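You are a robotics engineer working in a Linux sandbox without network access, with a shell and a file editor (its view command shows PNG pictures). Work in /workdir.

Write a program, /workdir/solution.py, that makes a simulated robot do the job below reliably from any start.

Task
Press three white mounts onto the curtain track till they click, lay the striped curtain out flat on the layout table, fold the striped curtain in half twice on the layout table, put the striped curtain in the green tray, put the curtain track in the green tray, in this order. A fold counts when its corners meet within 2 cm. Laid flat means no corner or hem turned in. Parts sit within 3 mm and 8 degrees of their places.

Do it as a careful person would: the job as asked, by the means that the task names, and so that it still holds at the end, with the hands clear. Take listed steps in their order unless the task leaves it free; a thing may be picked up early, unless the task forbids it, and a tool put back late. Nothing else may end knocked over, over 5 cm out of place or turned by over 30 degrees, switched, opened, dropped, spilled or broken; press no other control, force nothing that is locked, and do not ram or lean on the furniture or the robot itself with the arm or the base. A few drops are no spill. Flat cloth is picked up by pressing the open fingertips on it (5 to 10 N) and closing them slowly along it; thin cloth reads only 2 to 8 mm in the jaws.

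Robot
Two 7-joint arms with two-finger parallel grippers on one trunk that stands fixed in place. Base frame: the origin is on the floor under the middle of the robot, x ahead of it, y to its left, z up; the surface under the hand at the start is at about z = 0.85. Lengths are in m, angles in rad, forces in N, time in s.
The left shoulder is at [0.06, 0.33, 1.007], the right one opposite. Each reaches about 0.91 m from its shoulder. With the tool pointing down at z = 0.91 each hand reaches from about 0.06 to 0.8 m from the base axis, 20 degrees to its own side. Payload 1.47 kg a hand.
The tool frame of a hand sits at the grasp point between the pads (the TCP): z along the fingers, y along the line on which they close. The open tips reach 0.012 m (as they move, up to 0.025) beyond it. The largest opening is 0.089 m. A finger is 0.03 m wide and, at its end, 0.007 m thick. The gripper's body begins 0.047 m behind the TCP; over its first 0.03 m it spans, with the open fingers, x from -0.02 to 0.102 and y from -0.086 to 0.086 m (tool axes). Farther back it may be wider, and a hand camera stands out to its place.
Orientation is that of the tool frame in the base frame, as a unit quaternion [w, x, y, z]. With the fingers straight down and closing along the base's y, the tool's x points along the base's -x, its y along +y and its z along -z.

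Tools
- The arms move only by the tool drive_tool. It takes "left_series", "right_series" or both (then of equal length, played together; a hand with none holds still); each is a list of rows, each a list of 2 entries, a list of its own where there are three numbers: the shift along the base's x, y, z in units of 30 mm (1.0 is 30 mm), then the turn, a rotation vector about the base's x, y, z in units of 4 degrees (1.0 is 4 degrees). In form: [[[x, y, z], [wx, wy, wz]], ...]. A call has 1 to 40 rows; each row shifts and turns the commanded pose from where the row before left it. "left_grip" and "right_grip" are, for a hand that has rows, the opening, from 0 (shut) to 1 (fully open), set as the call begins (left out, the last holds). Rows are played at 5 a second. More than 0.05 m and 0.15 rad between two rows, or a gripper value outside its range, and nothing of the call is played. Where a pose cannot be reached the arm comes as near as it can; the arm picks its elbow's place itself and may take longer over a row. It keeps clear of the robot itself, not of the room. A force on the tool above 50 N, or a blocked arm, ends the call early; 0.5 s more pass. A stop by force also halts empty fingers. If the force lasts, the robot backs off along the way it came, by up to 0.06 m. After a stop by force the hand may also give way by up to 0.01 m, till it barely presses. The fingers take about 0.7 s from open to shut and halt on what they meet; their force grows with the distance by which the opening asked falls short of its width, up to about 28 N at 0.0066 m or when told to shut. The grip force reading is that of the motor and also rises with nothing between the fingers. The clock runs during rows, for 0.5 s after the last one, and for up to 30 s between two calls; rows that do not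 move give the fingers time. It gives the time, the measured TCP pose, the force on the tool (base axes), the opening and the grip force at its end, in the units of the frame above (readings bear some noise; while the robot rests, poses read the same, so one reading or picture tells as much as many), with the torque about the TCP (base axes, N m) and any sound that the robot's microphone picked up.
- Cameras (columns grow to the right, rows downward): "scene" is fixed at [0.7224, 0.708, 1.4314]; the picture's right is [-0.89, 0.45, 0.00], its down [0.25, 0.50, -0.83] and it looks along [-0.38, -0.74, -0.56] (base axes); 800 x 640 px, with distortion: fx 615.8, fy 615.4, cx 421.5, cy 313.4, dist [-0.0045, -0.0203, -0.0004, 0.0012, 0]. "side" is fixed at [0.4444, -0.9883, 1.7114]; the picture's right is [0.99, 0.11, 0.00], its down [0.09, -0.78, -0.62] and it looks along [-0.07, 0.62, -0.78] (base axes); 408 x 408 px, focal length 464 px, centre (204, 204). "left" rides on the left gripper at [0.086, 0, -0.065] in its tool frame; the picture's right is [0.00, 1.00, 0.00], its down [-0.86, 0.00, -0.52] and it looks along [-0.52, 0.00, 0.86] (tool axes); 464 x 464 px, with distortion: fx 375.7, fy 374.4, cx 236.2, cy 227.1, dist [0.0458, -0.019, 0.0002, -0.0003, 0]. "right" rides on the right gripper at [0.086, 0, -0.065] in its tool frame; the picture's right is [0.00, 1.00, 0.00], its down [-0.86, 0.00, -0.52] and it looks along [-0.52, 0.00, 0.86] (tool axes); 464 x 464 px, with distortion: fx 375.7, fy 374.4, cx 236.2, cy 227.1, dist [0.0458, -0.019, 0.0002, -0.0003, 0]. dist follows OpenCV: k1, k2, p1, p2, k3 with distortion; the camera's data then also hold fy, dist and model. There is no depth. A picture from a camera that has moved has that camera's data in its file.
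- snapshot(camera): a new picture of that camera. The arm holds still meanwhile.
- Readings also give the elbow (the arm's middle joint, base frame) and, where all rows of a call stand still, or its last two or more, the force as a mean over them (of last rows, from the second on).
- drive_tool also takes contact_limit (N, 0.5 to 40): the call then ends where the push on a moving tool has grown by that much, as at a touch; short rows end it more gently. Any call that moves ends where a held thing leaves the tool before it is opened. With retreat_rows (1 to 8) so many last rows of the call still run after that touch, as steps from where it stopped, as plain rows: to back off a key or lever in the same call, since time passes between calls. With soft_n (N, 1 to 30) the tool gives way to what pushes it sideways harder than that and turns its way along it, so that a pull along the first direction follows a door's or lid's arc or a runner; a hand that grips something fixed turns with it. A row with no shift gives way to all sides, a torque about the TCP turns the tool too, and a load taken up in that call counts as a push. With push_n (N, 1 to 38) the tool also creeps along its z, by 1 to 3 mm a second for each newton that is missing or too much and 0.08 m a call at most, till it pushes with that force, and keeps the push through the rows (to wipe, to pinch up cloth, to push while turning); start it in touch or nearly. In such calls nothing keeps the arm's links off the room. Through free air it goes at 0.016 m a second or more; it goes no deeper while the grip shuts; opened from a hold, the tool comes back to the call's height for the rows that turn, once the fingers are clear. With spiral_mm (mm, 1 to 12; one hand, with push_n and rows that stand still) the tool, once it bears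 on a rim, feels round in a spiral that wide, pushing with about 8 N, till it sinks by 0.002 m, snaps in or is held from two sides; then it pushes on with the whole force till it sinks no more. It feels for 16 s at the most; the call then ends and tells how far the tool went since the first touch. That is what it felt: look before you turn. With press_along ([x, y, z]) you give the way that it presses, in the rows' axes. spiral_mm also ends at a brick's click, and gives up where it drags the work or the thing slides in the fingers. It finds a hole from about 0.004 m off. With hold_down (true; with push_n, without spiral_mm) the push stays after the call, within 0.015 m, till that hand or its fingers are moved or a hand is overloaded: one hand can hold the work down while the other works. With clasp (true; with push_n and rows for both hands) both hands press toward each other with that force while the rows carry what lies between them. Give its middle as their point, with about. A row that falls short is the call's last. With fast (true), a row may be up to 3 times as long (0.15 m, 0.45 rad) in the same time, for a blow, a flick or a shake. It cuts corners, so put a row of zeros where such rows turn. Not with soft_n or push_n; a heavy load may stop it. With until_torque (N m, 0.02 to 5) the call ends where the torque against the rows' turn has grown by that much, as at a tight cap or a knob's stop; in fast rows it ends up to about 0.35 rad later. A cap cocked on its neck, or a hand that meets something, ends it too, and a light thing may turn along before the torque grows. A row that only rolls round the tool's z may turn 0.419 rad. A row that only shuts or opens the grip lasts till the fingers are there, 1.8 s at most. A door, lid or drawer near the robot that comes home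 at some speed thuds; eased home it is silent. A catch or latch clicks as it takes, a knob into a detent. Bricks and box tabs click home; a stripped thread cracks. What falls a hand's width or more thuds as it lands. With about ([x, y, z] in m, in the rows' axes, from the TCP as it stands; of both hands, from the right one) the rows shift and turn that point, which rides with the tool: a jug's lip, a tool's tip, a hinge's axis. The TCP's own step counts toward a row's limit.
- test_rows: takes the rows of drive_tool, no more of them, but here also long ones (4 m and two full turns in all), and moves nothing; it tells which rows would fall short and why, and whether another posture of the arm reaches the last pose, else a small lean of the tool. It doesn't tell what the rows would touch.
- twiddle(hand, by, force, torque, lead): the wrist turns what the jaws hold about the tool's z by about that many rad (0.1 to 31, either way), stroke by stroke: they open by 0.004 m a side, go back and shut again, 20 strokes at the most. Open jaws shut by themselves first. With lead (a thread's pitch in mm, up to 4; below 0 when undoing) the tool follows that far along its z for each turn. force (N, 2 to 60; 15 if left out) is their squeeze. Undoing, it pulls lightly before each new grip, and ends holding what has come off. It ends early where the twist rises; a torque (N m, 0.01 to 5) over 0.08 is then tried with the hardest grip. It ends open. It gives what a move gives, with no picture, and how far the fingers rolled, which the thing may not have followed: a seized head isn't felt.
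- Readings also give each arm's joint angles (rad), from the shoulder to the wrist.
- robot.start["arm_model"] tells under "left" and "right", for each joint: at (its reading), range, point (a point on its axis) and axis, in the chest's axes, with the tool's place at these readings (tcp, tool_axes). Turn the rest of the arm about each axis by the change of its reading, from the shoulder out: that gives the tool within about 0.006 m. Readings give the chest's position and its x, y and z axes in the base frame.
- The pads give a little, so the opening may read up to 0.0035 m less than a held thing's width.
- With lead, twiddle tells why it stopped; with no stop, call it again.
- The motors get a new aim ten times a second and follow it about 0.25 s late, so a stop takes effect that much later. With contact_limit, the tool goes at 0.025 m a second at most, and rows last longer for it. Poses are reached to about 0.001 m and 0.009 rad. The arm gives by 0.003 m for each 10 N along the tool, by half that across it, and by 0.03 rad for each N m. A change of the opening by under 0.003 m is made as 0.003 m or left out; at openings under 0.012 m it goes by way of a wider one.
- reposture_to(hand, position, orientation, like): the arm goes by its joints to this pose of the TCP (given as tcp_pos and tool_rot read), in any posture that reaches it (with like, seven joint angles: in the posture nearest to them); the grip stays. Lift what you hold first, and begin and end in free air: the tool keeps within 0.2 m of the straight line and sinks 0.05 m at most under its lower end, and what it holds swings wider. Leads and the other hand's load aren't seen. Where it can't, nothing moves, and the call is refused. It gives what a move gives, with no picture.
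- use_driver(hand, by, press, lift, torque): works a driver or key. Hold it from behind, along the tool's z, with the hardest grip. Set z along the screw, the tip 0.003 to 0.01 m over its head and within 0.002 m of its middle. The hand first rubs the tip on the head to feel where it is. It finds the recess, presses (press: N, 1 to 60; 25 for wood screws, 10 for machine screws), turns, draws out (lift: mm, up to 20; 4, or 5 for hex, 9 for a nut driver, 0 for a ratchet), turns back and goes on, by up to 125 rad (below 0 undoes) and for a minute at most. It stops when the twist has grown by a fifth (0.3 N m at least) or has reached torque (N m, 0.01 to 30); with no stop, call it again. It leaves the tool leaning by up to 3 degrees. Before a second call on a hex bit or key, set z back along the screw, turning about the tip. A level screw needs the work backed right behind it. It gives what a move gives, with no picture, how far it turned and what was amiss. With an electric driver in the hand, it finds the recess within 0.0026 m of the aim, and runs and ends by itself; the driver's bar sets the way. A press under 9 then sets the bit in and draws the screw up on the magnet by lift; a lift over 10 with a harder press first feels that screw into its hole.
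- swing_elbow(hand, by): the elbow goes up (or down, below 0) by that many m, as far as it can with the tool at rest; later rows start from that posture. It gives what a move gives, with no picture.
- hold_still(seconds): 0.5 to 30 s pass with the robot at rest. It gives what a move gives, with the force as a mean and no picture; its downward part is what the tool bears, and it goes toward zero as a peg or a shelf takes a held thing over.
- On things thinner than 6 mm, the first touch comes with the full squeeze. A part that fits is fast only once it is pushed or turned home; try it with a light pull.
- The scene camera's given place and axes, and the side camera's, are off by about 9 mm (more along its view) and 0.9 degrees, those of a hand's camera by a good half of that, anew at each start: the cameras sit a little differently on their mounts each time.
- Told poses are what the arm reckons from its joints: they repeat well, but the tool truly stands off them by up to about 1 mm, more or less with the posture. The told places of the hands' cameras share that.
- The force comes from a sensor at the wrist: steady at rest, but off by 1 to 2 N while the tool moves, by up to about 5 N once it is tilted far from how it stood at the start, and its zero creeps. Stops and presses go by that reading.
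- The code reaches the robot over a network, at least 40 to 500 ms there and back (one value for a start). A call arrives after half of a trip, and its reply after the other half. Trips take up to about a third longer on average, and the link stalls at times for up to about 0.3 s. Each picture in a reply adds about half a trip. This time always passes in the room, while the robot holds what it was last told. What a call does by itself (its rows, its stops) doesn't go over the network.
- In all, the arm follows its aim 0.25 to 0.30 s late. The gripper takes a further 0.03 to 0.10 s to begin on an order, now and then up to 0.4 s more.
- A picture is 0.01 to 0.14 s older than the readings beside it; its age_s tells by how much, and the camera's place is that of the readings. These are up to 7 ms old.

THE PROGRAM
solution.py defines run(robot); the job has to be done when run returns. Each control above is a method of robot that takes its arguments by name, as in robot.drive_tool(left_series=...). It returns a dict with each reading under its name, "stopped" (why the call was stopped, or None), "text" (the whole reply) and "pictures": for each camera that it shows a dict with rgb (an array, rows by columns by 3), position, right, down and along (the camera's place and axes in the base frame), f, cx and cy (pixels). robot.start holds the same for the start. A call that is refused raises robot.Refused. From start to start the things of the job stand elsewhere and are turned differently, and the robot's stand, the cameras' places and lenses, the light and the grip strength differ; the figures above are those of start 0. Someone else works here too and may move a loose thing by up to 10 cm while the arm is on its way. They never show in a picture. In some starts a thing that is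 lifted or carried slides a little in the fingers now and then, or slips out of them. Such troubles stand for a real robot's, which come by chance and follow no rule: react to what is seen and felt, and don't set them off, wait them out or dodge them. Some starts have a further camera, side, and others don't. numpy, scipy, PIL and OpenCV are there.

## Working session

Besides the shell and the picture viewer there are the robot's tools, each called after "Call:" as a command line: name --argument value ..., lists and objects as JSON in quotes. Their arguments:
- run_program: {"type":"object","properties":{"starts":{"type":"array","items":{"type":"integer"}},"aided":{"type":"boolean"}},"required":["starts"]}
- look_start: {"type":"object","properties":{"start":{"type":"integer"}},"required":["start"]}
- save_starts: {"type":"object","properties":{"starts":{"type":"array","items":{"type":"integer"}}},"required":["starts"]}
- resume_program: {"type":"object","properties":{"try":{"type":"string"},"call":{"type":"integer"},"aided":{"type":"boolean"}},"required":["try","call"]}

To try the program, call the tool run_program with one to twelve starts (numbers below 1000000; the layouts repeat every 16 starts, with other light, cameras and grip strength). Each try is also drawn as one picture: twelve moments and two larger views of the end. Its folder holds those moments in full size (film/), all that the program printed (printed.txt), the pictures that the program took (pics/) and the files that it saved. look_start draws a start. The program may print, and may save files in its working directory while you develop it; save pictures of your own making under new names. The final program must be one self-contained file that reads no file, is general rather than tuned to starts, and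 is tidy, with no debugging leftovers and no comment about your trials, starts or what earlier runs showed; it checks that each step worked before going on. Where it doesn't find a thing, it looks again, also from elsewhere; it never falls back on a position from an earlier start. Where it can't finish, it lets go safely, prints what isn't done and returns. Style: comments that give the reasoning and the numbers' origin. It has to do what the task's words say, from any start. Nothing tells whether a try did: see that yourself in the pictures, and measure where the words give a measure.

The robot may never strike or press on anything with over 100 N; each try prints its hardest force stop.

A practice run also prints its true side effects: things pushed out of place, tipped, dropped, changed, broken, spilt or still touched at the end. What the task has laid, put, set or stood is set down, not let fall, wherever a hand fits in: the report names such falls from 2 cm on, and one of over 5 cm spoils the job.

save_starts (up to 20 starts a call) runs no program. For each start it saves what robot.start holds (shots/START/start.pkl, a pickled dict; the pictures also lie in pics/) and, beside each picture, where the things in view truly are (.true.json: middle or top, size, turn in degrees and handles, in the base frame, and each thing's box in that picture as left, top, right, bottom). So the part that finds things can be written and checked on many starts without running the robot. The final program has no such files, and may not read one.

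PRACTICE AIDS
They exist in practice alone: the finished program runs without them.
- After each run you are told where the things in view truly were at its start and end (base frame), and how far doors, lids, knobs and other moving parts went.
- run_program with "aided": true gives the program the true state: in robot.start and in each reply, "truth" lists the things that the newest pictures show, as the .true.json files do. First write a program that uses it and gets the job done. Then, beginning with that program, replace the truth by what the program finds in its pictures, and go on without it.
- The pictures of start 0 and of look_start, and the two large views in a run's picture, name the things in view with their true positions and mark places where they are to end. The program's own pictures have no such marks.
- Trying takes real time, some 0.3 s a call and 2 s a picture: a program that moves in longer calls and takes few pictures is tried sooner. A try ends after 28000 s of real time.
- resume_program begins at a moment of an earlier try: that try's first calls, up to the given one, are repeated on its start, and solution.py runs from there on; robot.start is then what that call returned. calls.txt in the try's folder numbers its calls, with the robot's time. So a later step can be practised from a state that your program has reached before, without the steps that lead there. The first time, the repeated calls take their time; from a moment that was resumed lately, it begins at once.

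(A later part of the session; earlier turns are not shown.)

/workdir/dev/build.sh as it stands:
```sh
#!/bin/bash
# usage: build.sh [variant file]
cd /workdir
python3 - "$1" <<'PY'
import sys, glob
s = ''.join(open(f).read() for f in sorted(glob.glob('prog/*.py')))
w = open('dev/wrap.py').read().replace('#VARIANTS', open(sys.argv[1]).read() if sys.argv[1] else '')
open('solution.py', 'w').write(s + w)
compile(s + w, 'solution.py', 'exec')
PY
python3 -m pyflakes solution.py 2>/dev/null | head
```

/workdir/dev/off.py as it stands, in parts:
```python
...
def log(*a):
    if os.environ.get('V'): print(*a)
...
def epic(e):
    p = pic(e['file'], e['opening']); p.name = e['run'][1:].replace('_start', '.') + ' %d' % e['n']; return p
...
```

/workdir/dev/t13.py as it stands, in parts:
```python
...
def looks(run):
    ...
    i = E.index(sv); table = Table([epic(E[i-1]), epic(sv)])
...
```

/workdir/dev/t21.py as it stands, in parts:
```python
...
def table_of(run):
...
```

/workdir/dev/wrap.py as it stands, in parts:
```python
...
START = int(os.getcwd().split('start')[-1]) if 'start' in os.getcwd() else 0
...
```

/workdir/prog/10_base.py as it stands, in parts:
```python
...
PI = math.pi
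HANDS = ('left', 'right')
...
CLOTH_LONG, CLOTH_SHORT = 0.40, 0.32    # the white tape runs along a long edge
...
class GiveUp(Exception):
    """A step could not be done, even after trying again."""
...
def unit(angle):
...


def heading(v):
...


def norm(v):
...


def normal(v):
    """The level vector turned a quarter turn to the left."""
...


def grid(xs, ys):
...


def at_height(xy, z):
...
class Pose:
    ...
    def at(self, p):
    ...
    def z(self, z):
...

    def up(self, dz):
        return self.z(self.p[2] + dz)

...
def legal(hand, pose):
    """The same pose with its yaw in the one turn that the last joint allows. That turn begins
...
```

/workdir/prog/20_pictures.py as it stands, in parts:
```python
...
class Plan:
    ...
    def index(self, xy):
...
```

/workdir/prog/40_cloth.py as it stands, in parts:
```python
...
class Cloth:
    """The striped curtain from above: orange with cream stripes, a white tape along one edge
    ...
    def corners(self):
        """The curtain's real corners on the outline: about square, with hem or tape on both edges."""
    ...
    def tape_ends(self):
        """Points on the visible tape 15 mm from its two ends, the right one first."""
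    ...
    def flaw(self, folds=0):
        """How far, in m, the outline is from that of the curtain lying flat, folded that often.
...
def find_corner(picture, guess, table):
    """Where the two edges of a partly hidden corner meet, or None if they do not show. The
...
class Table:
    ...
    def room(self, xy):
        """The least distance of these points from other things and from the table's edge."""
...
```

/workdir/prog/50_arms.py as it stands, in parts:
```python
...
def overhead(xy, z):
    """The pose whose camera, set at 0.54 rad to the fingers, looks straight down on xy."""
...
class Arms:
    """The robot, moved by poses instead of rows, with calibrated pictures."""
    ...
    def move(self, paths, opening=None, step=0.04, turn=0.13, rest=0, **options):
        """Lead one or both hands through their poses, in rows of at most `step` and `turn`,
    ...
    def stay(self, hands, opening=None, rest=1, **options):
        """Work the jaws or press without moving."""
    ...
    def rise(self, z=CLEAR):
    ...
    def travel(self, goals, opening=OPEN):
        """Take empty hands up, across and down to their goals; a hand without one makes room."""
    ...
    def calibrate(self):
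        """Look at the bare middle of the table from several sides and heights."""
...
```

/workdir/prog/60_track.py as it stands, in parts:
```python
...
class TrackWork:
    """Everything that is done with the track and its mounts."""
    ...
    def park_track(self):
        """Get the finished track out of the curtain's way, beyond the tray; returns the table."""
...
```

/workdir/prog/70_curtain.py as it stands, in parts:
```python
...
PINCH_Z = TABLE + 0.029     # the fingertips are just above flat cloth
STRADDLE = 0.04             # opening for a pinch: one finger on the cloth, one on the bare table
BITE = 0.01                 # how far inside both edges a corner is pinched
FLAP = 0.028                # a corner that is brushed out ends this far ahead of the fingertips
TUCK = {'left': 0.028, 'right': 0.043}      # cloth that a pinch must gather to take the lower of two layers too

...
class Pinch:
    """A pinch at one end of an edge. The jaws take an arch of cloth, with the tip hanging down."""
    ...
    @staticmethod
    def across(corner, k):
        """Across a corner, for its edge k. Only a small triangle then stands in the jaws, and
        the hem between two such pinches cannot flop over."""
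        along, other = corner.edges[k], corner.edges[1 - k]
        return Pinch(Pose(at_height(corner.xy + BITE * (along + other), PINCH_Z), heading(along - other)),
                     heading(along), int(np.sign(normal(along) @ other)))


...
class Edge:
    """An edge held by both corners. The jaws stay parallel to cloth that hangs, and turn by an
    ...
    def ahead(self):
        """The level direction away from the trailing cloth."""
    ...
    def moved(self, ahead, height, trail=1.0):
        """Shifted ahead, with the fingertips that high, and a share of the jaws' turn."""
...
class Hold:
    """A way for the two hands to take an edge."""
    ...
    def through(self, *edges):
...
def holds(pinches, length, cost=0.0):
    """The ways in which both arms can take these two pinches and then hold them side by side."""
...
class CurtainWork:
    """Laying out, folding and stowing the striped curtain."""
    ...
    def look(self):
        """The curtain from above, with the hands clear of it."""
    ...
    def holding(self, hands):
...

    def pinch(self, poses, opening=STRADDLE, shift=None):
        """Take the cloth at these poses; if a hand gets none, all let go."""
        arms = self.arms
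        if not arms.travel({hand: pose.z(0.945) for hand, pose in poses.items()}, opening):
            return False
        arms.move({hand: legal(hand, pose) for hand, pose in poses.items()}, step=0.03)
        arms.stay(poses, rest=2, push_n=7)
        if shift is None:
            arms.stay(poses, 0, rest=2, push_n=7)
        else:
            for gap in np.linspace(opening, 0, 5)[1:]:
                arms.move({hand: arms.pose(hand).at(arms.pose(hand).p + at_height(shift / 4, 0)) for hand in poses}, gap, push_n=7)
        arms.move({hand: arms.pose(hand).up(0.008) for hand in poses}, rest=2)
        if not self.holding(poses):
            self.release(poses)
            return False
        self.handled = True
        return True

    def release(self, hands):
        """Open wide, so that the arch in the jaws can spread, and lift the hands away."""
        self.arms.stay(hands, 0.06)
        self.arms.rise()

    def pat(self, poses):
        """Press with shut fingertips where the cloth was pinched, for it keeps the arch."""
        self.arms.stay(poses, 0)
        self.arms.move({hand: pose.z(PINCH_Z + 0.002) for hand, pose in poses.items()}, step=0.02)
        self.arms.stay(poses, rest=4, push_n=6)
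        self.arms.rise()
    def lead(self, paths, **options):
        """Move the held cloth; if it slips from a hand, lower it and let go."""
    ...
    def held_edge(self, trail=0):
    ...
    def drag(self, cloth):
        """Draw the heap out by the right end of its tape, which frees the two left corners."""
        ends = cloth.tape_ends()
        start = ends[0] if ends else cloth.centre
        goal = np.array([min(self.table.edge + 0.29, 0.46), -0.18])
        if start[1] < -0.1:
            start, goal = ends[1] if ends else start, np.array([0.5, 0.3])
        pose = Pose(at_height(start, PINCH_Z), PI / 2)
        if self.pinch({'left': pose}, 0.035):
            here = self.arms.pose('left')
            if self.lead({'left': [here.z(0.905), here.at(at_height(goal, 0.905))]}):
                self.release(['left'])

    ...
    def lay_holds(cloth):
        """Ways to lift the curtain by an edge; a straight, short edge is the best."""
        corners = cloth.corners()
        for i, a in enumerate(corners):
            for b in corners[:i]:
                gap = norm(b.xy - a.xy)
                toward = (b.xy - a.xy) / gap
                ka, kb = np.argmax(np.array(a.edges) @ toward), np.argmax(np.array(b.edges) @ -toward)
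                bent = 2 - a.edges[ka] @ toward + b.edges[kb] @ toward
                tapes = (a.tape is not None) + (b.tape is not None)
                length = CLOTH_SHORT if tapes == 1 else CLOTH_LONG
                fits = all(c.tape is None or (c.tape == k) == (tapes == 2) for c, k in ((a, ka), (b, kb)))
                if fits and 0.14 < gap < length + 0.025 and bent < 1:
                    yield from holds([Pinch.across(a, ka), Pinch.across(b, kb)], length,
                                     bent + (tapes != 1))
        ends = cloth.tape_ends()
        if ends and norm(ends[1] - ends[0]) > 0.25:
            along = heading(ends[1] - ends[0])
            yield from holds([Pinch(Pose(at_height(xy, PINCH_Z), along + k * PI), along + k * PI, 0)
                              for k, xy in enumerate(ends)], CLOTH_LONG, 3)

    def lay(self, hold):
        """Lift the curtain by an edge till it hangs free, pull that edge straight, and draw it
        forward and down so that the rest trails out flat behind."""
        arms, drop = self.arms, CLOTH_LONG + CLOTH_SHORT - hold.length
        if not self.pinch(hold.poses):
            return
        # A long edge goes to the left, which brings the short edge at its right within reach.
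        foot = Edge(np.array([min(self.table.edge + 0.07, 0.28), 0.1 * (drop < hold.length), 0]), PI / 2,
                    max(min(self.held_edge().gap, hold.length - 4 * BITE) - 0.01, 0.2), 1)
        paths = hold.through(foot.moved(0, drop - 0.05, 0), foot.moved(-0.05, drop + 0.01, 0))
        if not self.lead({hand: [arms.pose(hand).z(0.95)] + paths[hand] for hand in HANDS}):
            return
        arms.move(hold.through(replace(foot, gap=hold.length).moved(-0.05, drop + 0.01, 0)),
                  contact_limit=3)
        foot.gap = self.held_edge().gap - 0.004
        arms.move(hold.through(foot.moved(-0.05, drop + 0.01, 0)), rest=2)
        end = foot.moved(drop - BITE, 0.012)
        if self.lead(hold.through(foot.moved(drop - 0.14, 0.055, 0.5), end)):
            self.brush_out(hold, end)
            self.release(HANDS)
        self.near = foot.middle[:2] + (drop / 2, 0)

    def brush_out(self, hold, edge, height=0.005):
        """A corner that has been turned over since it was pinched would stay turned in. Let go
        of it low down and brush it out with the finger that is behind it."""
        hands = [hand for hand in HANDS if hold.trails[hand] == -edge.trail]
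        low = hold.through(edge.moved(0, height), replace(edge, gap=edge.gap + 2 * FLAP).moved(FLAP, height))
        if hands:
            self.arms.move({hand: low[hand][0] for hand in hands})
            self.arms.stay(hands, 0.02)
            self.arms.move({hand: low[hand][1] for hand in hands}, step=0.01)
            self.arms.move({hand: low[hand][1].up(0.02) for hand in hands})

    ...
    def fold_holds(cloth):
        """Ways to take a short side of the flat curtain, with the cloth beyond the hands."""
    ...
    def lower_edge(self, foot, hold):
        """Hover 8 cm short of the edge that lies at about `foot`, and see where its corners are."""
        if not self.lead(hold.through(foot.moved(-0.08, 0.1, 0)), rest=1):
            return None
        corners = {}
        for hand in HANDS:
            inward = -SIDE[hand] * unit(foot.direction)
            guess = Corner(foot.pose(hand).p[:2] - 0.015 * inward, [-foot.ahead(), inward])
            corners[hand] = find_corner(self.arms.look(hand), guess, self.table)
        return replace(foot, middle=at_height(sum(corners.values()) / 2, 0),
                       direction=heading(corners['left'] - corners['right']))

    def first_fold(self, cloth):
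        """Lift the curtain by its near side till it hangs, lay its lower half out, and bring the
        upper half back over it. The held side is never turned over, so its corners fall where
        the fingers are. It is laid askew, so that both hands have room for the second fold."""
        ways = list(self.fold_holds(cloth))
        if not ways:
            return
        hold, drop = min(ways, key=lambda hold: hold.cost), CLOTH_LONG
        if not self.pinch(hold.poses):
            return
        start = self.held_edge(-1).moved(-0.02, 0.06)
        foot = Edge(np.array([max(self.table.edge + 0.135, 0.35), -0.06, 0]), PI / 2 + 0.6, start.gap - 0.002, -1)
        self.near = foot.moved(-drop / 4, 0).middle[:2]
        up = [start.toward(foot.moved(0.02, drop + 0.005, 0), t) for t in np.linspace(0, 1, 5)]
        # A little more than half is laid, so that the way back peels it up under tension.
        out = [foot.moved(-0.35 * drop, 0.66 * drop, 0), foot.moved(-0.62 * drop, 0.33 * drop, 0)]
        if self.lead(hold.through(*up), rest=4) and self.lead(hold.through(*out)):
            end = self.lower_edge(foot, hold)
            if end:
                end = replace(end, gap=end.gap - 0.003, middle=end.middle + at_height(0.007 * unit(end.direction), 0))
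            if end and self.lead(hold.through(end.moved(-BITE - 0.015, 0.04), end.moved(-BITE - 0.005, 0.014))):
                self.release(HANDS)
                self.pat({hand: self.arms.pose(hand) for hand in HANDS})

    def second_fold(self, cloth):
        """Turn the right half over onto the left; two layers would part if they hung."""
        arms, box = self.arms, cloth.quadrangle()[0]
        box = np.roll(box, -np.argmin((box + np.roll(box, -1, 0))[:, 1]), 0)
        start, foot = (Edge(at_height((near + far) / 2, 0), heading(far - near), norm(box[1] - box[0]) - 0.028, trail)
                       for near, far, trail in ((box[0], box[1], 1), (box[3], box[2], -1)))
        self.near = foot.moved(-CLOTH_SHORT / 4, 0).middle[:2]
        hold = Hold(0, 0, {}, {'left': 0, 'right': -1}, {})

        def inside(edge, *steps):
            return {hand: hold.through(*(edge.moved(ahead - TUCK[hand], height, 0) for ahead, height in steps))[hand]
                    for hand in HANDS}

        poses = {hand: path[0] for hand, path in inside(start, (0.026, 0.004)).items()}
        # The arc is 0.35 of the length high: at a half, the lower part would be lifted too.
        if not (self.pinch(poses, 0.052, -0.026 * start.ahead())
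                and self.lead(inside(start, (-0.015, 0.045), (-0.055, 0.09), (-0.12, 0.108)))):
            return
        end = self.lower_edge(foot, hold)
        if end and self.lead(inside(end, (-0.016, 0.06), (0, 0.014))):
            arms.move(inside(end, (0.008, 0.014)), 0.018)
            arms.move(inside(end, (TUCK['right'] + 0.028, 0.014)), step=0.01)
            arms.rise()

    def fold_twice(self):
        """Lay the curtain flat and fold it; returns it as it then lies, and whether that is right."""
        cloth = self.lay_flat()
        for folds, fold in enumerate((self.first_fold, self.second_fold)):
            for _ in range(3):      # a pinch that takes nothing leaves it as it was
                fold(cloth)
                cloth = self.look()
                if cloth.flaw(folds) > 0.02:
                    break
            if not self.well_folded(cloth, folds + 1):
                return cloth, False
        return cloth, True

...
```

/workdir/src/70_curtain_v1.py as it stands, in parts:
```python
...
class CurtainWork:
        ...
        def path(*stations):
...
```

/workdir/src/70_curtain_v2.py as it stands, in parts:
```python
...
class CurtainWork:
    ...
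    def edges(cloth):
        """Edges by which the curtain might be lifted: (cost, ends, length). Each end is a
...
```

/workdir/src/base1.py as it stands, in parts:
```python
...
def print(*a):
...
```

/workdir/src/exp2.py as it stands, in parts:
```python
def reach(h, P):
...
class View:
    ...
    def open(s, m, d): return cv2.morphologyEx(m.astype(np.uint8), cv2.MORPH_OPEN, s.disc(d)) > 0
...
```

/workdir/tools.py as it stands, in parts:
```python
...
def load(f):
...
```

```bash
cd /workdir; cp -r prog prog_058; python3 - <<'EOF'
s = open('prog/70_curtain.py').read()
def sub(a, b, new):
    global s
    i = s.index(a); j = s.index(b, i); s = s[:i] + new + s[j:]
s = s.replace("TUCK = {'left': 0.028, 'right': 0.043}      # cloth that a pinch must gather to take the lower of two layers too",
"TUCK = (0.028, 0.043)       # cloth that a pinch gathers to take both layers at a crease, and at loose corners\nLAY_BITE, LAY_OPEN, LAY_END, COMB, WAY = 0.01, 0.04, 'plain', True, 1")
s = s.replace("def across(corner, k):", "def across(corner, k, bite=BITE):").replace("corner.xy + BITE * (along + other)", "corner.xy + bite * (along + other)")
sub("    def pinch(self, poses", "    def release(self", '''    def pinch(self, poses, opening=STRADDLE, shift=None):
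        """Take the cloth at these poses. A hand that gets none tries again, deeper in and with
        more force, while the other holds on, for every pinch leaves a crease."""
        arms = self.arms
        if not arms.travel({hand: pose.z(0.945) for hand, pose in poses.items()}, opening):
            return False
        todo = {hand: legal(hand, pose) for hand, pose in poses.items()}
        for force in (7, 10, 10):
            arms.move(todo, step=0.03)
            arms.stay(todo, rest=2, push_n=force)
            if shift is None:
                arms.stay(todo, 0, rest=2, push_n=force)
            else:
                for gap in np.linspace(opening, 0, 5)[1:]:
                    arms.move({hand: arms.pose(hand).shifted(shift / 4) for hand in todo}, gap, push_n=force)
            arms.move({hand: arms.pose(hand).up(0.008) for hand in todo}, rest=2)
            todo = {hand: pose for hand, pose in todo.items() if not self.holding([hand])}
            if not todo:
                self.handled = True
                return True
            arms.move({hand: pose.up(0.03) for hand, pose in todo.items()})
            arms.stay(todo, opening + 0.006)
            for hand, pose in todo.items():
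                closing = normal(unit(pose.yaw))
                todo[hand] = pose.shifted(0.008 * closing * np.sign((self.near - pose.p[:2]) @ closing))
        self.release(poses)
        return False

''')
sub("        goal = np.array([min(self.table.edge + 0.29", "        if start[1] < -0.1:", '''        # The two corners come to lie 0.17 m nearer and 0.13 m farther than the hand.
        goal = max(grid([self.table.edge + 0.21], np.arange(-0.24, -0.165, 0.01)),
                   key=lambda xy: min(self.table.room(xy[None]), 0.06) - 0.1 * xy[1])
''')
sub("        corners = cloth.corners()\n        for i, a in", "        ends = cloth.tape_ends()\n        if ends and norm", '''        corners = cloth.corners()
        for a, b in zip(corners, corners[1:] + corners[:1]) if len(corners) > 1 else ():
            gap = norm(b.xy - a.xy)
            bent = 2 - (a.edges[0] - b.edges[1]) @ (b.xy - a.xy) / gap
            tapes = (a.tape is not None) + (b.tape is not None)
            length = CLOTH_SHORT if tapes == 1 else CLOTH_LONG
            fits = all(c.tape is None or (c.tape == k) == (tapes == 2) for c, k in ((a, 0), (b, 1)))
            if fits and 0.14 < gap < length + 0.025 and bent < 1:
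                for hold in holds([Pinch.across(a, 0, LAY_BITE), Pinch.across(b, 1, LAY_BITE)], length, bent + (tapes != 1)):
                    hold.cost += 1.5 * (hold.trails['left'] == -1)
                    yield hold
''')
sub("        if not self.pinch(hold.poses):\n            return\n        # A long edge", "    def brush_out", '''        if not self.pinch(hold.poses, LAY_OPEN):
            return
        # A long edge goes to the left, which brings the short edge at its right within reach.
        foot = Edge(np.array([self.table.edge, 0.1 * (drop < hold.length), 0]), PI / 2,
                    max(min(self.held_edge().gap - 0.01, hold.length - 2 * LAY_BITE - 0.03), 0.2), 1)
        start = -0.04 if COMB else 0.02
        paths = hold.through(foot.moved(0.07, drop - 0.05, 0), foot.moved(start, drop + 0.01, 0))
        if not self.lead({hand: [arms.pose(hand).z(0.95)] + paths[hand] for hand in HANDS}):
            return
        arms.move(hold.through(replace(foot, gap=hold.length).moved(start, drop + 0.01, 0)), contact_limit=3)
        foot.gap = self.held_edge().gap - 0.004
        arms.move(hold.through(foot.moved(start, drop + 0.01, 0)), rest=2)
        end = foot.moved(min(0.06, 0.28 - self.table.edge) + drop - LAY_BITE, 0.014)
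        way = [foot.moved(start, drop - 0.05 - LAY_BITE, 0), foot.moved(drop - 0.2, 0.07, 0.5)] if COMB else [foot.moved(drop - 0.08, 0.055, 0.5)]
        if self.lead(hold.through(*way, end)):
            self.brush_out(hold, end)
            if LAY_END == 'spread' and hold.trails['left'] == 1:
                self.spread(HANDS, end.moved(-0.1, 0).middle[:2])
            self.release(HANDS)
            if LAY_END == 'pat':
                self.pat({hand: self.arms.pose(hand) for hand in HANDS})
        self.near = end.middle[:2] - (drop / 2, 0)

    def spread(self, hands, middle):
        """Undo a pinch: press, and open the jaws while the inner finger stays where it is."""
        arms = self.arms
        arms.move({hand: arms.pose(hand).z(PINCH_Z) for hand in hands})
        arms.stay(hands, rest=2, push_n=4)
        for gap in (0.02, 0.04, 0.06):
            poses = {hand: arms.pose(hand) for hand in hands}
            for hand, pose in poses.items():
                closing = normal(unit(pose.yaw))
                poses[hand] = pose.shifted(0.01 * closing * np.sign((pose.p[:2] - middle) @ closing))
            arms.move(poses, gap, push_n=4)

''')
s = s.replace('''            corners[hand] = find_corner(self.arms.look(hand), guess, self.table)
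''', '''            seen = find_corner(self.arms.look(hand), guess, self.table)
            corners[hand] = guess.xy if seen is None else seen
''').replace("foot.pose(hand).p[:2] - 0.015 * inward,", "foot.pose(hand).p[:2] - 0.015 * inward + 0.016 * foot.ahead(),")
s = s.replace("0.35), -0.06, 0]), PI / 2 + 0.6,", "0.35), -0.06 * WAY, 0]), PI / 2 + 0.6 * WAY,").replace("at_height(0.007 * unit(end.direction), 0)", "at_height(0.007 * WAY * unit(end.direction), 0)")
sub("        box = np.roll(box, -np.argmin((box + np.roll(box, -1, 0))[:, 1]), 0)\n        start", "    def fold_twice", '''        box = np.roll(box, -np.argmin(WAY * (box + np.roll(box, -1, 0))[:, 1]), 0)
        start, foot = (Edge(at_height((near + far) / 2, 0), heading(far - near), norm(box[1] - box[0]) - 0.028, trail)
                       for near, far, trail in ((box[0], box[1], 1), (box[3], box[2], -1)))
        self.near = foot.moved(-CLOTH_SHORT / 4, 0).middle[:2]
        hold = Hold(0, 0, {}, {'left': 0, 'right': -1} if WAY > 0 else {'left': -1, 'right': -2}, {})
        tuck = dict(zip(HANDS, TUCK[::WAY]))

        def inside(edge, *steps):
            return {hand: hold.through(*(edge.moved(ahead - tuck[hand], height, 0) for ahead, height in steps))[hand]
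                    for hand in HANDS}

        poses = {hand: path[0] for hand, path in inside(start, (0.026, 0.004)).items()}
        # The arc is 0.35 of the length high: at a half, the lower part would be lifted too.
        if not (self.pinch(poses, 0.052, -0.026 * start.ahead())
                and self.lead(inside(start, (-0.015, 0.045), (-0.055, 0.09), (-0.12, 0.108)))):
            return
        end = foot.moved(-0.016, 0)
        if self.lead(inside(end, (-0.04, 0.1), (-0.016, 0.06), (0, 0.014))):
            arms.move(inside(end, (0.008, 0.014)), 0.018)
            arms.move(inside(end, (TUCK[1] + 0.035, 0.014)), step=0.01)
            arms.rise()

''')
open('prog/70_curtain.py', 'w').write(s)
s = open('prog/10_base.py').read()
s = s.replace('''    def up(self, dz):''', '''    def shifted(self, xy):
        return self.at(self.p + at_height(xy, 0))

    def up(self, dz):''')
open('prog/10_base.py', 'w').write(s)
EOF
cat > dev/var13.py <<'EOF'
# lay variants and mirrored folding; real track stage first
class Late(Exception): pass
def close(self, cloth, z):
    self.arms.travel({'left': overhead((cloth.centre[0] - 0.03, cloth.centre[1]), z)}); self.arms.look('left')
def well_folded(self, cloth, folds):
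    log('> checked', folds); close(self, cloth, 1.15 if folds == 1 else 1.07)
    t = [t for t in PROXY.truth or [] if t['name'] == 'striped curtain']
    if t:
        c = np.array(t[0]['own_corners']); g = [int(1000 * norm(c[i] - c[j])) for i in range(4) for j in range(i) if norm(c[i] - c[j]) < 0.12]
        print(f'F{folds} {g}', end='; '); log('FOLD', folds, g)
    return cloth.flaw(folds) < 0.05
CurtainWork.well_folded = well_folded
_call = Arms.call
def call(self, *a, **k):
    if PROXY.clock > LIMIT: raise Late()
    return _call(self, *a, **k)
Arms.call = call
LIMIT = 400
def lay_flat(self):
    lays = 0
    for attempt in range(5):
        cloth = self.look()
        if lays: print('flaw %.3f' % cloth.flaw(), end='; ')
        if cloth.flaw() < (0.013 if lays < 2 else 0.025) and any(self.fold_holds(cloth)): return cloth
        ways = list(self.lay_holds(cloth))
        if not self.handled: self.drag(cloth)
        elif ways and lays < 3: self.lay(min(ways, key=lambda hold: hold.cost)); lays += 1
        else: break
    raise GiveUp('not flat')
CurtainWork.lay_flat = lay_flat
VAR = {}
for k, n in enumerate([0, 1, 2, 4, 6, 8, 9, 10, 11, 12, 5, 15]):
    VAR[n] = [(0.01, 0.04, 'plain'), (0.018, 0.045, 'pat'), (0.027, 0.04, 'spread'), (0.012, 0.04, 'spread')][k % 4] + (k < 8, 1 if (k + k // 4) % 2 else -1)
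def run(robot):
    global LAY_BITE, LAY_OPEN, LAY_END, COMB, WAY, LIMIT
    LAY_BITE, LAY_OPEN, LAY_END, COMB, WAY = VAR[START]; print(VAR[START], end=' ')
    arms = Arms(robot); arms.calibrate(); work = TrackWork(arms)
    try:
        curtain = CurtainWork(arms, work.park_track()); print('parked at %d;' % PROXY.clock, end=' '); LIMIT = PROXY.clock + 260
        cloth, ok = curtain.fold_twice(); print('t%d' % PROXY.clock)
    except GiveUp as t: print('Not done', t)
    except Late: return print('late')
EOF
dev/build.sh dev/var13.py; cd dev; cat > t30.py <<'EOF'
from t21 import *
import off
D = {(e['run'], e['n']): e for e in pickle.load(open('/workdir/view/looks.pkl', 'rb'))}
for r, n in ((5, 135), (13, 136), (15, 169), (11, 139), (12, 144), (17, 203), (16, 224), (25, 185), (7, 165), (14, 188)):
    e = D['058_start%d' % r, n]; p = epic(e); T = table_of(e['run']); c = Cloth([p], e['curtain'][:, :2].mean(0), T)
    goal = max(grid([T.edge + 0.21], np.arange(-0.24, -0.165, 0.01)), key=lambda xy: min(T.room(xy[None]), 0.06) - 0.1 * xy[1])
    print(p.name, 'edge %.3f' % T.edge, goal.round(2), e['curtain'][[0, 3], :2].tolist(), [(round(h.cost, 2), h.length, h.turns, h.trails['left']) for h in CurtainWork.lay_holds(c)])
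EOF
python3 t30.py
```

```text
58.5 135 edge 0.178 [ 0.39 -0.24] [[0.3, 0.202], [0.602, 0.084]] [(np.float64(0.31), 0.32, {'left': -1, 'right': -2}, 1), (3.08, 0.4, {'left': 0, 'right': -2}, 0)]
58.13 136 edge 0.202 [ 0.41 -0.24] [[0.362, 0.262], [0.597, 0.123]] [(np.float64(0.21), 0.32, {'left': -1, 'right': -2}, 1), (np.float64(2.59), 0.4, {'left': 0, 'right': -2}, -1), (3.07, 0.4, {'left': 0, 'right': -2}, 0)]
58.15 169 edge 0.202 [ 0.41 -0.17] [[0.349, 0.201], [0.636, 0.065]] [(np.float64(0.28), 0.32, {'left': -1, 'right': -2}, 1), (3.1, 0.4, {'left': 0, 'right': -2}, 0)]
58.11 139 edge 0.252 [ 0.46 -0.24] [[0.407, 0.205], [0.624, 0.062]] [(np.float64(0.2), 0.32, {'left': -1, 'right': -2}, 1), (3.1, 0.4, {'left': 0, 'right': -2}, 0)]
58.12 144 edge 0.186 [ 0.4  -0.24] [[0.306, 0.185], [0.565, 0.105]] [(np.float64(1.88), 0.32, {'left': 0, 'right': -1}, -1), (np.float64(0.26), 0.32, {'left': -1, 'right': -2}, 1), (3.05, 0.4, {'left': 0, 'right': -2}, 0)]
58.17 203 edge 0.204 [ 0.41 -0.22] [[0.344, 0.223], [0.646, 0.09]] [(3.1, 0.4, {'left': 0, 'right': -2}, 0)]
58.16 224 edge 0.190 [ 0.4  -0.24] [[0.286, 0.177], [0.549, 0.139]] [(np.float64(1.85), 0.32, {'left': 0, 'right': -1}, -1), (np.float64(0.29), 0.32, {'left': -1, 'right': -2}, 1), (3.04, 0.4, {'left': 0, 'right': -2}, 0)]
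58.25 185 edge 0.186 [ 0.4  -0.17] [[0.295, 0.182], [0.597, 0.111]] [(np.float64(1.9), 0.32, {'left': 0, 'right': -1}, -1), (np.float64(0.31), 0.32, {'left': -1, 'right': -2}, 1), (3.08, 0.4, {'left': 0, 'right': -2}, 0)]
58.7 165 edge 0.252 [ 0.46 -0.24] [[0.385, 0.208], [0.656, 0.05]] [(np.float64(0.26), 0.32, {'left': -1, 'right': -2}, 1), (3.12, 0.4, {'left': 0, 'right': -2}, 0)]
58.14 188 edge 0.250 [ 0.46 -0.22] [[0.396, 0.211], [0.647, 0.062]] [(np.float64(0.23), 0.32, {'left': -1, 'right': -2}, 1), (3.11, 0.4, {'left': 0, 'right': -2}, 0)]
```

```bash
cd /workdir; sed -i 's/foot.moved(min(0.06, 0.28 - self.table.edge) + drop - LAY_BITE, 0.014)/foot.moved(0.06 + drop - LAY_BITE, 0.014)/' prog/70_curtain.py; dev/build.sh dev/var13.py
```

```text
(no output)
```

Call:
run_program --starts '[0,1,2,4,6,8,9,10,11,12,5,15]' --aided true

```text
start 0: the program ran to its end; ended at 302 s after 198 calls; force stops 0; side effects: none; picture: runs/059_start0/film.png
truly, at the start (base frame, m): curtain track middle [0.461, -0.178, 0.86], turned -17.0 degrees; track mount middle [0.642, 0.292, 0.861], turned -148.0 degrees; track mount middle [0.693, -0.101, 0.861], turned -2.0 degrees; track mount middle [0.687, 0.17, 0.861], turned -55.0 degrees; striped curtain middle [0.343, 0.159, 0.866], its own corners [[0.33, 0.263, 0.851], [0.237, 0.146, 0.857], [0.45, 0.076, 0.851], [0.456, 0.247, 0.851]], 25% lying open; layout table top [0.44, -0.2, 0.85], turned -90.0 degrees; green tray top [0.385, -0.58, 0.854], turned -90.0 degrees
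truly, at the end (base frame, m): curtain track middle [0.632, -0.41, 0.86], turned 102.0 degrees; track mount middle [0.655, -0.523, 0.873], turned -136.0 degrees; track mount middle [0.609, -0.297, 0.873], turned -4.0 degrees; track mount middle [0.632, -0.41, 0.873], turned -27.0 degrees; striped curtain middle [0.379, 0.016, 0.852], its own corners [[0.396, 0.197, 0.86], [0.418, 0.193, 0.851], [0.234, -0.079, 0.852], [0.235, -0.079, 0.861]], 47% lying open; layout table top [0.44, -0.2, 0.85], turned -90.0 degrees; green tray top [0.385, -0.58, 0.854], turned -90.0 degrees; kit tray middle [0.385, -0.58, 0.867], turned -90.0 degrees
(0.01, 0.04, 'plain', True, -1) parked at 174; flaw 0.013; flaw 0.014; F1 [24, 9]; F2 [24, 9]; t302

start 1: the program ran to its end; ended at 390 s after 227 calls; force stops 0; side effects: none; picture: runs/059_start1/film.png
truly, at the start (base frame, m): curtain track middle [0.598, 0.0, 0.86], turned -118.0 degrees; track mount middle [0.696, 0.197, 0.861], turned -83.0 degrees; track mount middle [0.638, 0.317, 0.861], turned 95.0 degrees; track mount middle [0.628, 0.263, 0.861], turned -121.0 degrees; striped curtain middle [0.42, 0.329, 0.865], its own corners [[0.405, 0.436, 0.851], [0.309, 0.327, 0.851], [0.538, 0.25, 0.851], [0.475, 0.412, 0.854]], 27% lying open; layout table top [0.49, -0.05, 0.85], turned -90.0 degrees; green tray top [0.435, -0.43, 0.854], turned -90.0 degrees; kit tray middle [0.435, -0.43, 0.867], turned -90.0 degrees
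truly, at the end (base frame, m): curtain track middle [0.7, -0.41, 0.86], turned -90.0 degrees; track mount middle [0.7, -0.295, 0.873], turned -68.0 degrees; track mount middle [0.7, -0.41, 0.873], turned -176.0 degrees; track mount middle [0.7, -0.525, 0.873], turned -122.0 degrees; striped curtain middle [0.371, 0.057, 0.854], its own corners [[0.24, 0.069, 0.851], [0.263, 0.069, 0.852], [0.239, 0.074, 0.869], [0.447, -0.019, 0.857]], 27% lying open; layout table top [0.49, -0.05, 0.85], turned -90.0 degrees; green tray top [0.435, -0.43, 0.854], turned -90.0 degrees; kit tray middle [0.435, -0.43, 0.867], turned -90.0 degrees; lining carpet piece middle [0.502, -0.732, 0.851], its own corners [[0.38, -0.607, 0.854], [0.375, -0.845, 0.851], [0.616, -0.852, 0.852], [0.621, -0.613, 0.851]], 100% lying open
(0.018, 0.045, 'pat', True, 1) parked at 246; flaw 0.011; F1 [21, 7]; F2 [23, 18, 29]; t389

start 2: the program ran to its end; ended at 269 s after 171 calls; force stops 0; side effects: none; picture: runs/059_start2/film.png
truly, at the start (base frame, m): curtain track middle [0.623, -0.159, 0.86], turned 87.0 degrees; track mount middle [0.613, 0.039, 0.861], turned 8.0 degrees; track mount middle [0.697, -0.12, 0.861], turned -12.0 degrees; track mount middle [0.51, 0.138, 0.861], turned -68.0 degrees; striped curtain middle [0.315, 0.329, 0.869], its own corners [[0.294, 0.44, 0.851], [0.204, 0.316, 0.852], [0.415, 0.228, 0.851], [0.408, 0.413, 0.851]], 24% lying open; layout table top [0.44, -0.05, 0.85], turned -90.0 degrees; green tray top [0.385, -0.43, 0.854], turned -90.0 degrees; kit tray middle [0.385, -0.43, 0.867], turned -90.0 degrees
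truly, at the end (base frame, m): curtain track middle [0.65, -0.411, 0.86], turned 90.0 degrees; track mount middle [0.65, -0.411, 0.873], turned 39.0 degrees; track mount middle [0.65, -0.296, 0.873], turned -28.0 degrees; track mount middle [0.651, -0.526, 0.873], turned -37.0 degrees; striped curtain middle [0.411, 0.142, 0.86], its own corners [[0.288, 0.319, 0.853], [0.602, 0.156, 0.866], [0.389, 0.057, 0.851], [0.18, 0.088, 0.851]], 63% lying open; layout table top [0.44, -0.05, 0.85], turned -90.0 degrees; green tray top [0.385, -0.43, 0.854], turned -90.0 degrees; kit tray middle [0.385, -0.43, 0.867], turned -90.0 degrees; lining carpet piece middle [0.452, -0.732, 0.851], its own corners [[0.33, -0.607, 0.854], [0.325, -0.845, 0.851], [0.566, -0.852, 0.852], [0.571, -0.613, 0.851]], 100% lying open
(0.027, 0.04, 'spread', True, -1) parked at 165; flaw 0.088; flaw 0.093; Not done not flat

start 4: the program ran to its end; ended at 317 s after 215 calls; force stops 0; side effects: none; picture: runs/059_start4/film.png
truly, at the start (base frame, m): curtain track middle [0.606, -0.048, 0.86], turned 77.0 degrees; track mount middle [0.706, 0.279, 0.861], turned 180.0 degrees; track mount middle [0.688, 0.232, 0.861], turned -23.0 degrees; track mount middle [0.594, 0.386, 0.861], turned -6.0 degrees; striped curtain middle [0.42, 0.305, 0.865], its own corners [[0.398, 0.416, 0.851], [0.312, 0.309, 0.858], [0.529, 0.245, 0.851], [0.506, 0.399, 0.851]], 29% lying open; layout table top [0.49, -0.1, 0.85], turned -90.0 degrees; green tray top [0.435, -0.48, 0.854], turned -90.0 degrees
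truly, at the end (base frame, m): curtain track middle [0.7, -0.41, 0.86], turned 90.0 degrees; track mount middle [0.7, -0.295, 0.873], turned -180.0 degrees; track mount middle [0.7, -0.41, 0.873], turned -52.0 degrees; track mount middle [0.7, -0.525, 0.873], turned -6.0 degrees; striped curtain middle [0.378, 0.033, 0.855], its own corners [[0.245, 0.046, 0.853], [0.291, 0.033, 0.851], [0.46, -0.05, 0.851], [0.251, 0.034, 0.851]], 27% lying open; layout table top [0.49, -0.1, 0.85], turned -90.0 degrees; green tray top [0.435, -0.48, 0.854], turned -90.0 degrees; kit tray middle [0.435, -0.48, 0.867], turned -90.0 degrees; lining carpet piece middle [0.502, -0.782, 0.851], its own corners [[0.38, -0.657, 0.854], [0.375, -0.895, 0.851], [0.616, -0.902, 0.852], [0.621, -0.663, 0.851]], 100% lying open
(0.012, 0.04, 'spread', True, 1) parked at 151; flaw 0.017; flaw 0.014; F1 [48, 22]; F2 [47, 13, 40]; t317

start 6: the program ran to its end; ended at 439 s after 210 calls; force stops 0; side effects: none; picture: runs/059_start6/film.png
truly, at the start (base frame, m): curtain track middle [0.559, 0.172, 0.86], turned -176.0 degrees; track mount middle [0.532, 0.379, 0.861], turned -33.0 degrees; track mount middle [0.684, -0.001, 0.861], turned -33.0 degrees; track mount middle [0.606, -0.179, 0.861], turned 148.0 degrees; striped curtain middle [0.37, 0.355, 0.865], its own corners [[0.348, 0.466, 0.851], [0.262, 0.359, 0.858], [0.479, 0.295, 0.851], [0.456, 0.449, 0.851]], 29% lying open; layout table top [0.44, -0.05, 0.85], turned -90.0 degrees; green tray top [0.385, -0.43, 0.854], turned -90.0 degrees; kit tray middle [0.385, -0.43, 0.867], turned -90.0 degrees
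truly, at the end (base frame, m): curtain track middle [0.64, -0.41, 0.86], turned -90.0 degrees; track mount middle [0.641, -0.525, 0.873], turned -34.0 degrees; track mount middle [0.64, -0.295, 0.873], turned 117.0 degrees; track mount middle [0.64, -0.41, 0.873], turned -47.0 degrees; striped curtain middle [0.36, 0.064, 0.854], its own corners [[0.237, 0.066, 0.851], [0.254, 0.071, 0.852], [0.236, 0.083, 0.856], [0.253, 0.077, 0.862]], 26% lying open; layout table top [0.44, -0.05, 0.85], turned -90.0 degrees; green tray top [0.385, -0.43, 0.854], turned -90.0 degrees; kit tray middle [0.385, -0.43, 0.867], turned -90.0 degrees; lining carpet piece middle [0.452, -0.732, 0.851], its own corners [[0.33, -0.607, 0.854], [0.325, -0.845, 0.851], [0.566, -0.852, 0.852], [0.571, -0.613, 0.851]], 100% lying open
(0.01, 0.04, 'plain', True, 1) parked at 286; flaw 0.013; F1 [19, 11]; F2 [17, 17, 22, 22, 11, 19]; t438

start 8: the program ran to its end; ended at 346 s after 211 calls; force stops 0; side effects: none; picture: runs/059_start8/film.png
truly, at the start (base frame, m): curtain track middle [0.549, 0.208, 0.86], turned -5.0 degrees; track mount middle [0.752, 0.315, 0.861], turned 127.0 degrees; track mount middle [0.633, 0.29, 0.861], turned -108.0 degrees; track mount middle [0.592, 0.111, 0.861], turned -16.0 degrees; striped curtain middle [0.42, 0.405, 0.865], its own corners [[0.398, 0.516, 0.851], [0.312, 0.409, 0.858], [0.529, 0.345, 0.851], [0.506, 0.499, 0.851]], 29% lying open; layout table top [0.49, 0.0, 0.85], turned -90.0 degrees; green tray top [0.435, -0.38, 0.854], turned -90.0 degrees; kit tray middle [0.435, -0.38, 0.867], turned -90.0 degrees
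truly, at the end (base frame, m): curtain track middle [0.701, -0.41, 0.86], turned -90.0 degrees; track mount middle [0.701, -0.295, 0.873], turned 126.0 degrees; track mount middle [0.701, -0.525, 0.873], turned -106.0 degrees; track mount middle [0.701, -0.41, 0.873], turned -1.0 degrees; striped curtain middle [0.374, 0.02, 0.852], its own corners [[0.387, 0.205, 0.852], [0.409, 0.186, 0.851], [0.229, -0.082, 0.851], [0.213, -0.074, 0.862]], 47% lying open; layout table top [0.49, 0.0, 0.85], turned -90.0 degrees; green tray top [0.435, -0.38, 0.854], turned -90.0 degrees; kit tray middle [0.435, -0.38, 0.867], turned -90.0 degrees; lining carpet piece middle [0.502, -0.682, 0.851], its own corners [[0.38, -0.557, 0.854], [0.375, -0.795, 0.851], [0.616, -0.802, 0.852], [0.621, -0.563, 0.851]], 100% lying open
(0.018, 0.045, 'pat', True, -1) parked at 173; flaw 0.017; flaw 0.018; F1 [29, 21]; F2 [29, 21]; t345

start 9: the program ran to its end; ended at 358 s after 205 calls; force stops 0; side effects: none; picture: runs/059_start9/film.png
truly, at the start (base frame, m): curtain track middle [0.569, 0.241, 0.86], turned 2.0 degrees; track mount middle [0.608, 0.463, 0.861], turned 69.0 degrees; track mount middle [0.654, 0.336, 0.861], turned -9.0 degrees; track mount middle [0.622, -0.045, 0.861], turned -124.0 degrees; striped curtain middle [0.33, 0.374, 0.871], its own corners [[0.318, 0.487, 0.851], [0.221, 0.371, 0.851], [0.447, 0.327, 0.851], [0.392, 0.444, 0.851]], 23% lying open; layout table top [0.44, 0.0, 0.85], turned -90.0 degrees; green tray top [0.385, -0.38, 0.854], turned -90.0 degrees; van curtain middle [0.38, 0.749, 0.851], its own corners [[0.217, 0.959, 0.851], [0.217, 0.555, 0.851], [0.535, 0.547, 0.851], [0.534, 0.949, 0.851]], 100%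 lying open
truly, at the end (base frame, m): curtain track middle [0.64, -0.41, 0.86], turned -90.0 degrees; track mount middle [0.64, -0.525, 0.873], turned 54.0 degrees; track mount middle [0.64, -0.41, 0.873], turned -12.0 degrees; track mount middle [0.641, -0.295, 0.873], turned -155.0 degrees; striped curtain middle [0.483, 0.032, 0.852], its own corners [[0.623, 0.115, 0.87], [0.302, 0.215, 0.851], [0.262, -0.109, 0.851], [0.638, -0.124, 0.865]], 93% lying open; layout table top [0.44, 0.0, 0.85], turned -90.0 degrees; green tray top [0.385, -0.38, 0.854], turned -90.0 degrees; kit tray middle [0.385, -0.38, 0.867], turned -90.0 degrees; lining carpet piece middle [0.452, -0.682, 0.851], its own corners [[0.33, -0.557, 0.854], [0.325, -0.795, 0.851], [0.566, -0.802, 0.852], [0.571, -0.563, 0.851]], 100% lying open
(0.027, 0.04, 'spread', True, 1) parked at 195; flaw 0.045; flaw 0.053; flaw 0.033; Not done not flat

start 10: the program ran to its end; ended at 368 s after 234 calls; force stops 2, the hardest at 63 N; side effects: none; picture: runs/059_start10/film.png
truly, at the start (base frame, m): curtain track middle [0.658, -0.145, 0.86], turned -166.0 degrees; track mount middle [0.698, 0.057, 0.861], turned -150.0 degrees; track mount middle [0.616, 0.248, 0.861], turned 143.0 degrees; track mount middle [0.574, -0.012, 0.861], turned -86.0 degrees; striped curtain middle [0.457, 0.256, 0.868], its own corners [[0.441, 0.374, 0.851], [0.349, 0.249, 0.851], [0.572, 0.192, 0.851], [0.522, 0.348, 0.851]], 26% lying open; layout table top [0.54, -0.1, 0.85], turned -90.0 degrees; green tray top [0.485, -0.48, 0.854], turned -90.0 degrees
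truly, at the end (base frame, m): curtain track middle [0.741, -0.406, 0.86], turned -90.0 degrees; track mount middle [0.74, -0.291, 0.873], turned -132.0 degrees; track mount middle [0.741, -0.521, 0.873], turned 160.0 degrees; track mount middle [0.741, -0.406, 0.873], turned 64.0 degrees; striped curtain middle [0.417, 0.02, 0.852], its own corners [[0.429, 0.199, 0.863], [0.459, 0.192, 0.851], [0.273, -0.076, 0.851], [0.258, -0.075, 0.864]], 47% lying open; layout table top [0.54, -0.1, 0.85], turned -90.0 degrees; green tray top [0.485, -0.48, 0.854], turned -90.0 degrees; kit tray middle [0.485, -0.48, 0.867], turned -90.0 degrees
(0.012, 0.04, 'spread', True, -1) parked at 228; flaw 0.019; flaw 0.023; F1 [33, 19]; F2 [33, 19]; t367

start 11: the program ran to its end; ended at 340 s after 229 calls; force stops 0; side effects: none; picture: runs/059_start11/film.png
truly, at the start (base frame, m): curtain track middle [0.751, -0.066, 0.86], turned 63.0 degrees; track mount middle [0.614, 0.13, 0.861], turned 98.0 degrees; track mount middle [0.503, -0.06, 0.861], turned -24.0 degrees; track mount middle [0.663, 0.184, 0.861], turned 134.0 degrees; striped curtain middle [0.47, 0.255, 0.865], its own corners [[0.448, 0.366, 0.851], [0.362, 0.259, 0.858], [0.579, 0.195, 0.851], [0.556, 0.349, 0.851]], 29% lying open; layout table top [0.54, -0.15, 0.85], turned -90.0 degrees; green tray top [0.485, -0.53, 0.854], turned -90.0 degrees
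truly, at the end (base frame, m): curtain track middle [0.741, -0.409, 0.86], turned -78.0 degrees; track mount middle [0.741, -0.409, 0.873], turned -56.0 degrees; track mount middle [0.764, -0.521, 0.873], turned -43.0 degrees; track mount middle [0.717, -0.296, 0.873], turned -22.0 degrees; striped curtain middle [0.438, -0.072, 0.856], its own corners [[0.539, -0.026, 0.857], [0.307, -0.079, 0.877], [0.373, -0.092, 0.853], [0.338, -0.096, 0.86]], 25% lying open; layout table top [0.54, -0.15, 0.85], turned -90.0 degrees; green tray top [0.485, -0.53, 0.854], turned -90.0 degrees; kit tray middle [0.485, -0.53, 0.867], turned -90.0 degrees
(0.01, 0.04, 'plain', False, -1) parked at 195; flaw 0.026; flaw 0.024; F1 [12, 32]; F2 [71, 39, 35]; t339

start 12: the program ran to its end; ended at 335 s after 196 calls; force stops 0; side effects: none; picture: runs/059_start12/film.png
truly, at the start (base frame, m): curtain track middle [0.624, -0.045, 0.86], turned 172.0 degrees; track mount middle [0.581, 0.025, 0.861], turned 45.0 degrees; track mount middle [0.701, -0.223, 0.861], turned -124.0 degrees; track mount middle [0.68, 0.247, 0.861], turned -20.0 degrees; striped curtain middle [0.37, 0.205, 0.865], its own corners [[0.348, 0.316, 0.851], [0.262, 0.209, 0.858], [0.479, 0.145, 0.851], [0.456, 0.299, 0.851]], 29% lying open; layout table top [0.44, -0.2, 0.85], turned -90.0 degrees; green tray top [0.385, -0.58, 0.854], turned -90.0 degrees
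truly, at the end (base frame, m): curtain track middle [0.631, -0.41, 0.86], turned -78.0 degrees; track mount middle [0.655, -0.523, 0.873], turned 88.0 degrees; track mount middle [0.608, -0.297, 0.873], turned -128.0 degrees; track mount middle [0.631, -0.41, 0.873], turned 8.0 degrees; striped curtain middle [0.445, 0.125, 0.851], its own corners [[0.287, 0.332, 0.851], [0.31, -0.041, 0.851], [0.57, -0.084, 0.858], [0.563, 0.288, 0.868]], 90% lying open; layout table top [0.44, -0.2, 0.85], turned -90.0 degrees; green tray top [0.385, -0.58, 0.854], turned -90.0 degrees; kit tray middle [0.385, -0.58, 0.867], turned -90.0 degrees
(0.018, 0.045, 'pat', False, 1) parked at 182; flaw 0.050; flaw 0.030; flaw 0.028; Not done not flat

start 5: the program ran to its end; ended at 370 s after 230 calls; force stops 0; side effects: none; picture: runs/059_start5/film.png
truly, at the start (base frame, m): curtain track middle [0.646, 0.013, 0.86], turned 75.0 degrees; track mount middle [0.45, -0.033, 0.861], turned 101.0 degrees; track mount middle [0.704, 0.223, 0.861], turned -139.0 degrees; track mount middle [0.41, 0.095, 0.861], turned -114.0 degrees; striped curtain middle [0.372, 0.22, 0.865], its own corners [[0.35, 0.332, 0.851], [0.257, 0.21, 0.851], [0.481, 0.146, 0.851], [0.459, 0.316, 0.851]], 28% lying open; layout table top [0.44, -0.15, 0.85], turned -90.0 degrees; green tray top [0.385, -0.53, 0.854], turned -90.0 degrees
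truly, at the end (base frame, m): curtain track middle [0.641, -0.409, 0.86], turned 90.0 degrees; track mount middle [0.641, -0.524, 0.873], turned 72.0 degrees; track mount middle [0.641, -0.409, 0.873], turned -123.0 degrees; track mount middle [0.641, -0.294, 0.873], turned -156.0 degrees; striped curtain middle [0.409, -0.152, 0.859], its own corners [[0.443, -0.151, 0.851], [0.265, -0.095, 0.851], [0.293, -0.282, 0.851], [0.659, -0.181, 0.853]], 59% lying open; layout table top [0.44, -0.15, 0.85], turned -90.0 degrees; green tray top [0.385, -0.53, 0.854], turned -90.0 degrees; kit tray middle [0.385, -0.53, 0.867], turned -90.0 degrees
(0.027, 0.04, 'spread', False, -1) parked at 307; flaw 0.150; Not done not flat

start 15: the program ran to its end; ended at 367 s after 228 calls; force stops 0; side effects: none; picture: runs/059_start15/film.png
truly, at the start (base frame, m): curtain track middle [0.63, 0.068, 0.86], turned -92.0 degrees; track mount middle [0.695, 0.218, 0.861], turned -51.0 degrees; track mount middle [0.566, 0.225, 0.861], turned 143.0 degrees; track mount middle [0.678, -0.032, 0.861], turned 105.0 degrees; striped curtain middle [0.42, 0.405, 0.865], its own corners [[0.398, 0.516, 0.851], [0.312, 0.409, 0.858], [0.529, 0.345, 0.851], [0.506, 0.499, 0.851]], 29% lying open; layout table top [0.49, 0.0, 0.85], turned -90.0 degrees; green tray top [0.435, -0.38, 0.854], turned -90.0 degrees
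truly, at the end (base frame, m): curtain track middle [0.7, -0.41, 0.86], turned -90.0 degrees; track mount middle [0.7, -0.41, 0.873], turned -36.0 degrees; track mount middle [0.7, -0.525, 0.873], turned 157.0 degrees; track mount middle [0.7, -0.295, 0.873], turned 79.0 degrees; striped curtain middle [0.382, 0.056, 0.854], its own corners [[0.249, 0.068, 0.852], [0.253, 0.07, 0.859], [0.246, 0.069, 0.864], [0.462, -0.012, 0.858]], 28% lying open; layout table top [0.49, 0.0, 0.85], turned -90.0 degrees; green tray top [0.435, -0.38, 0.854], turned -90.0 degrees; kit tray middle [0.435, -0.38, 0.867], turned -90.0 degrees; lining carpet piece middle [0.502, -0.682, 0.851], its own corners [[0.38, -0.557, 0.854], [0.375, -0.795, 0.851], [0.616, -0.802, 0.852], [0.621, -0.563, 0.851]], 100% lying open
(0.012, 0.04, 'spread', False, 1) parked at 200; flaw 0.043; flaw 0.017; F1 [9, 18]; F2 [8, 12, 8]; t367
```

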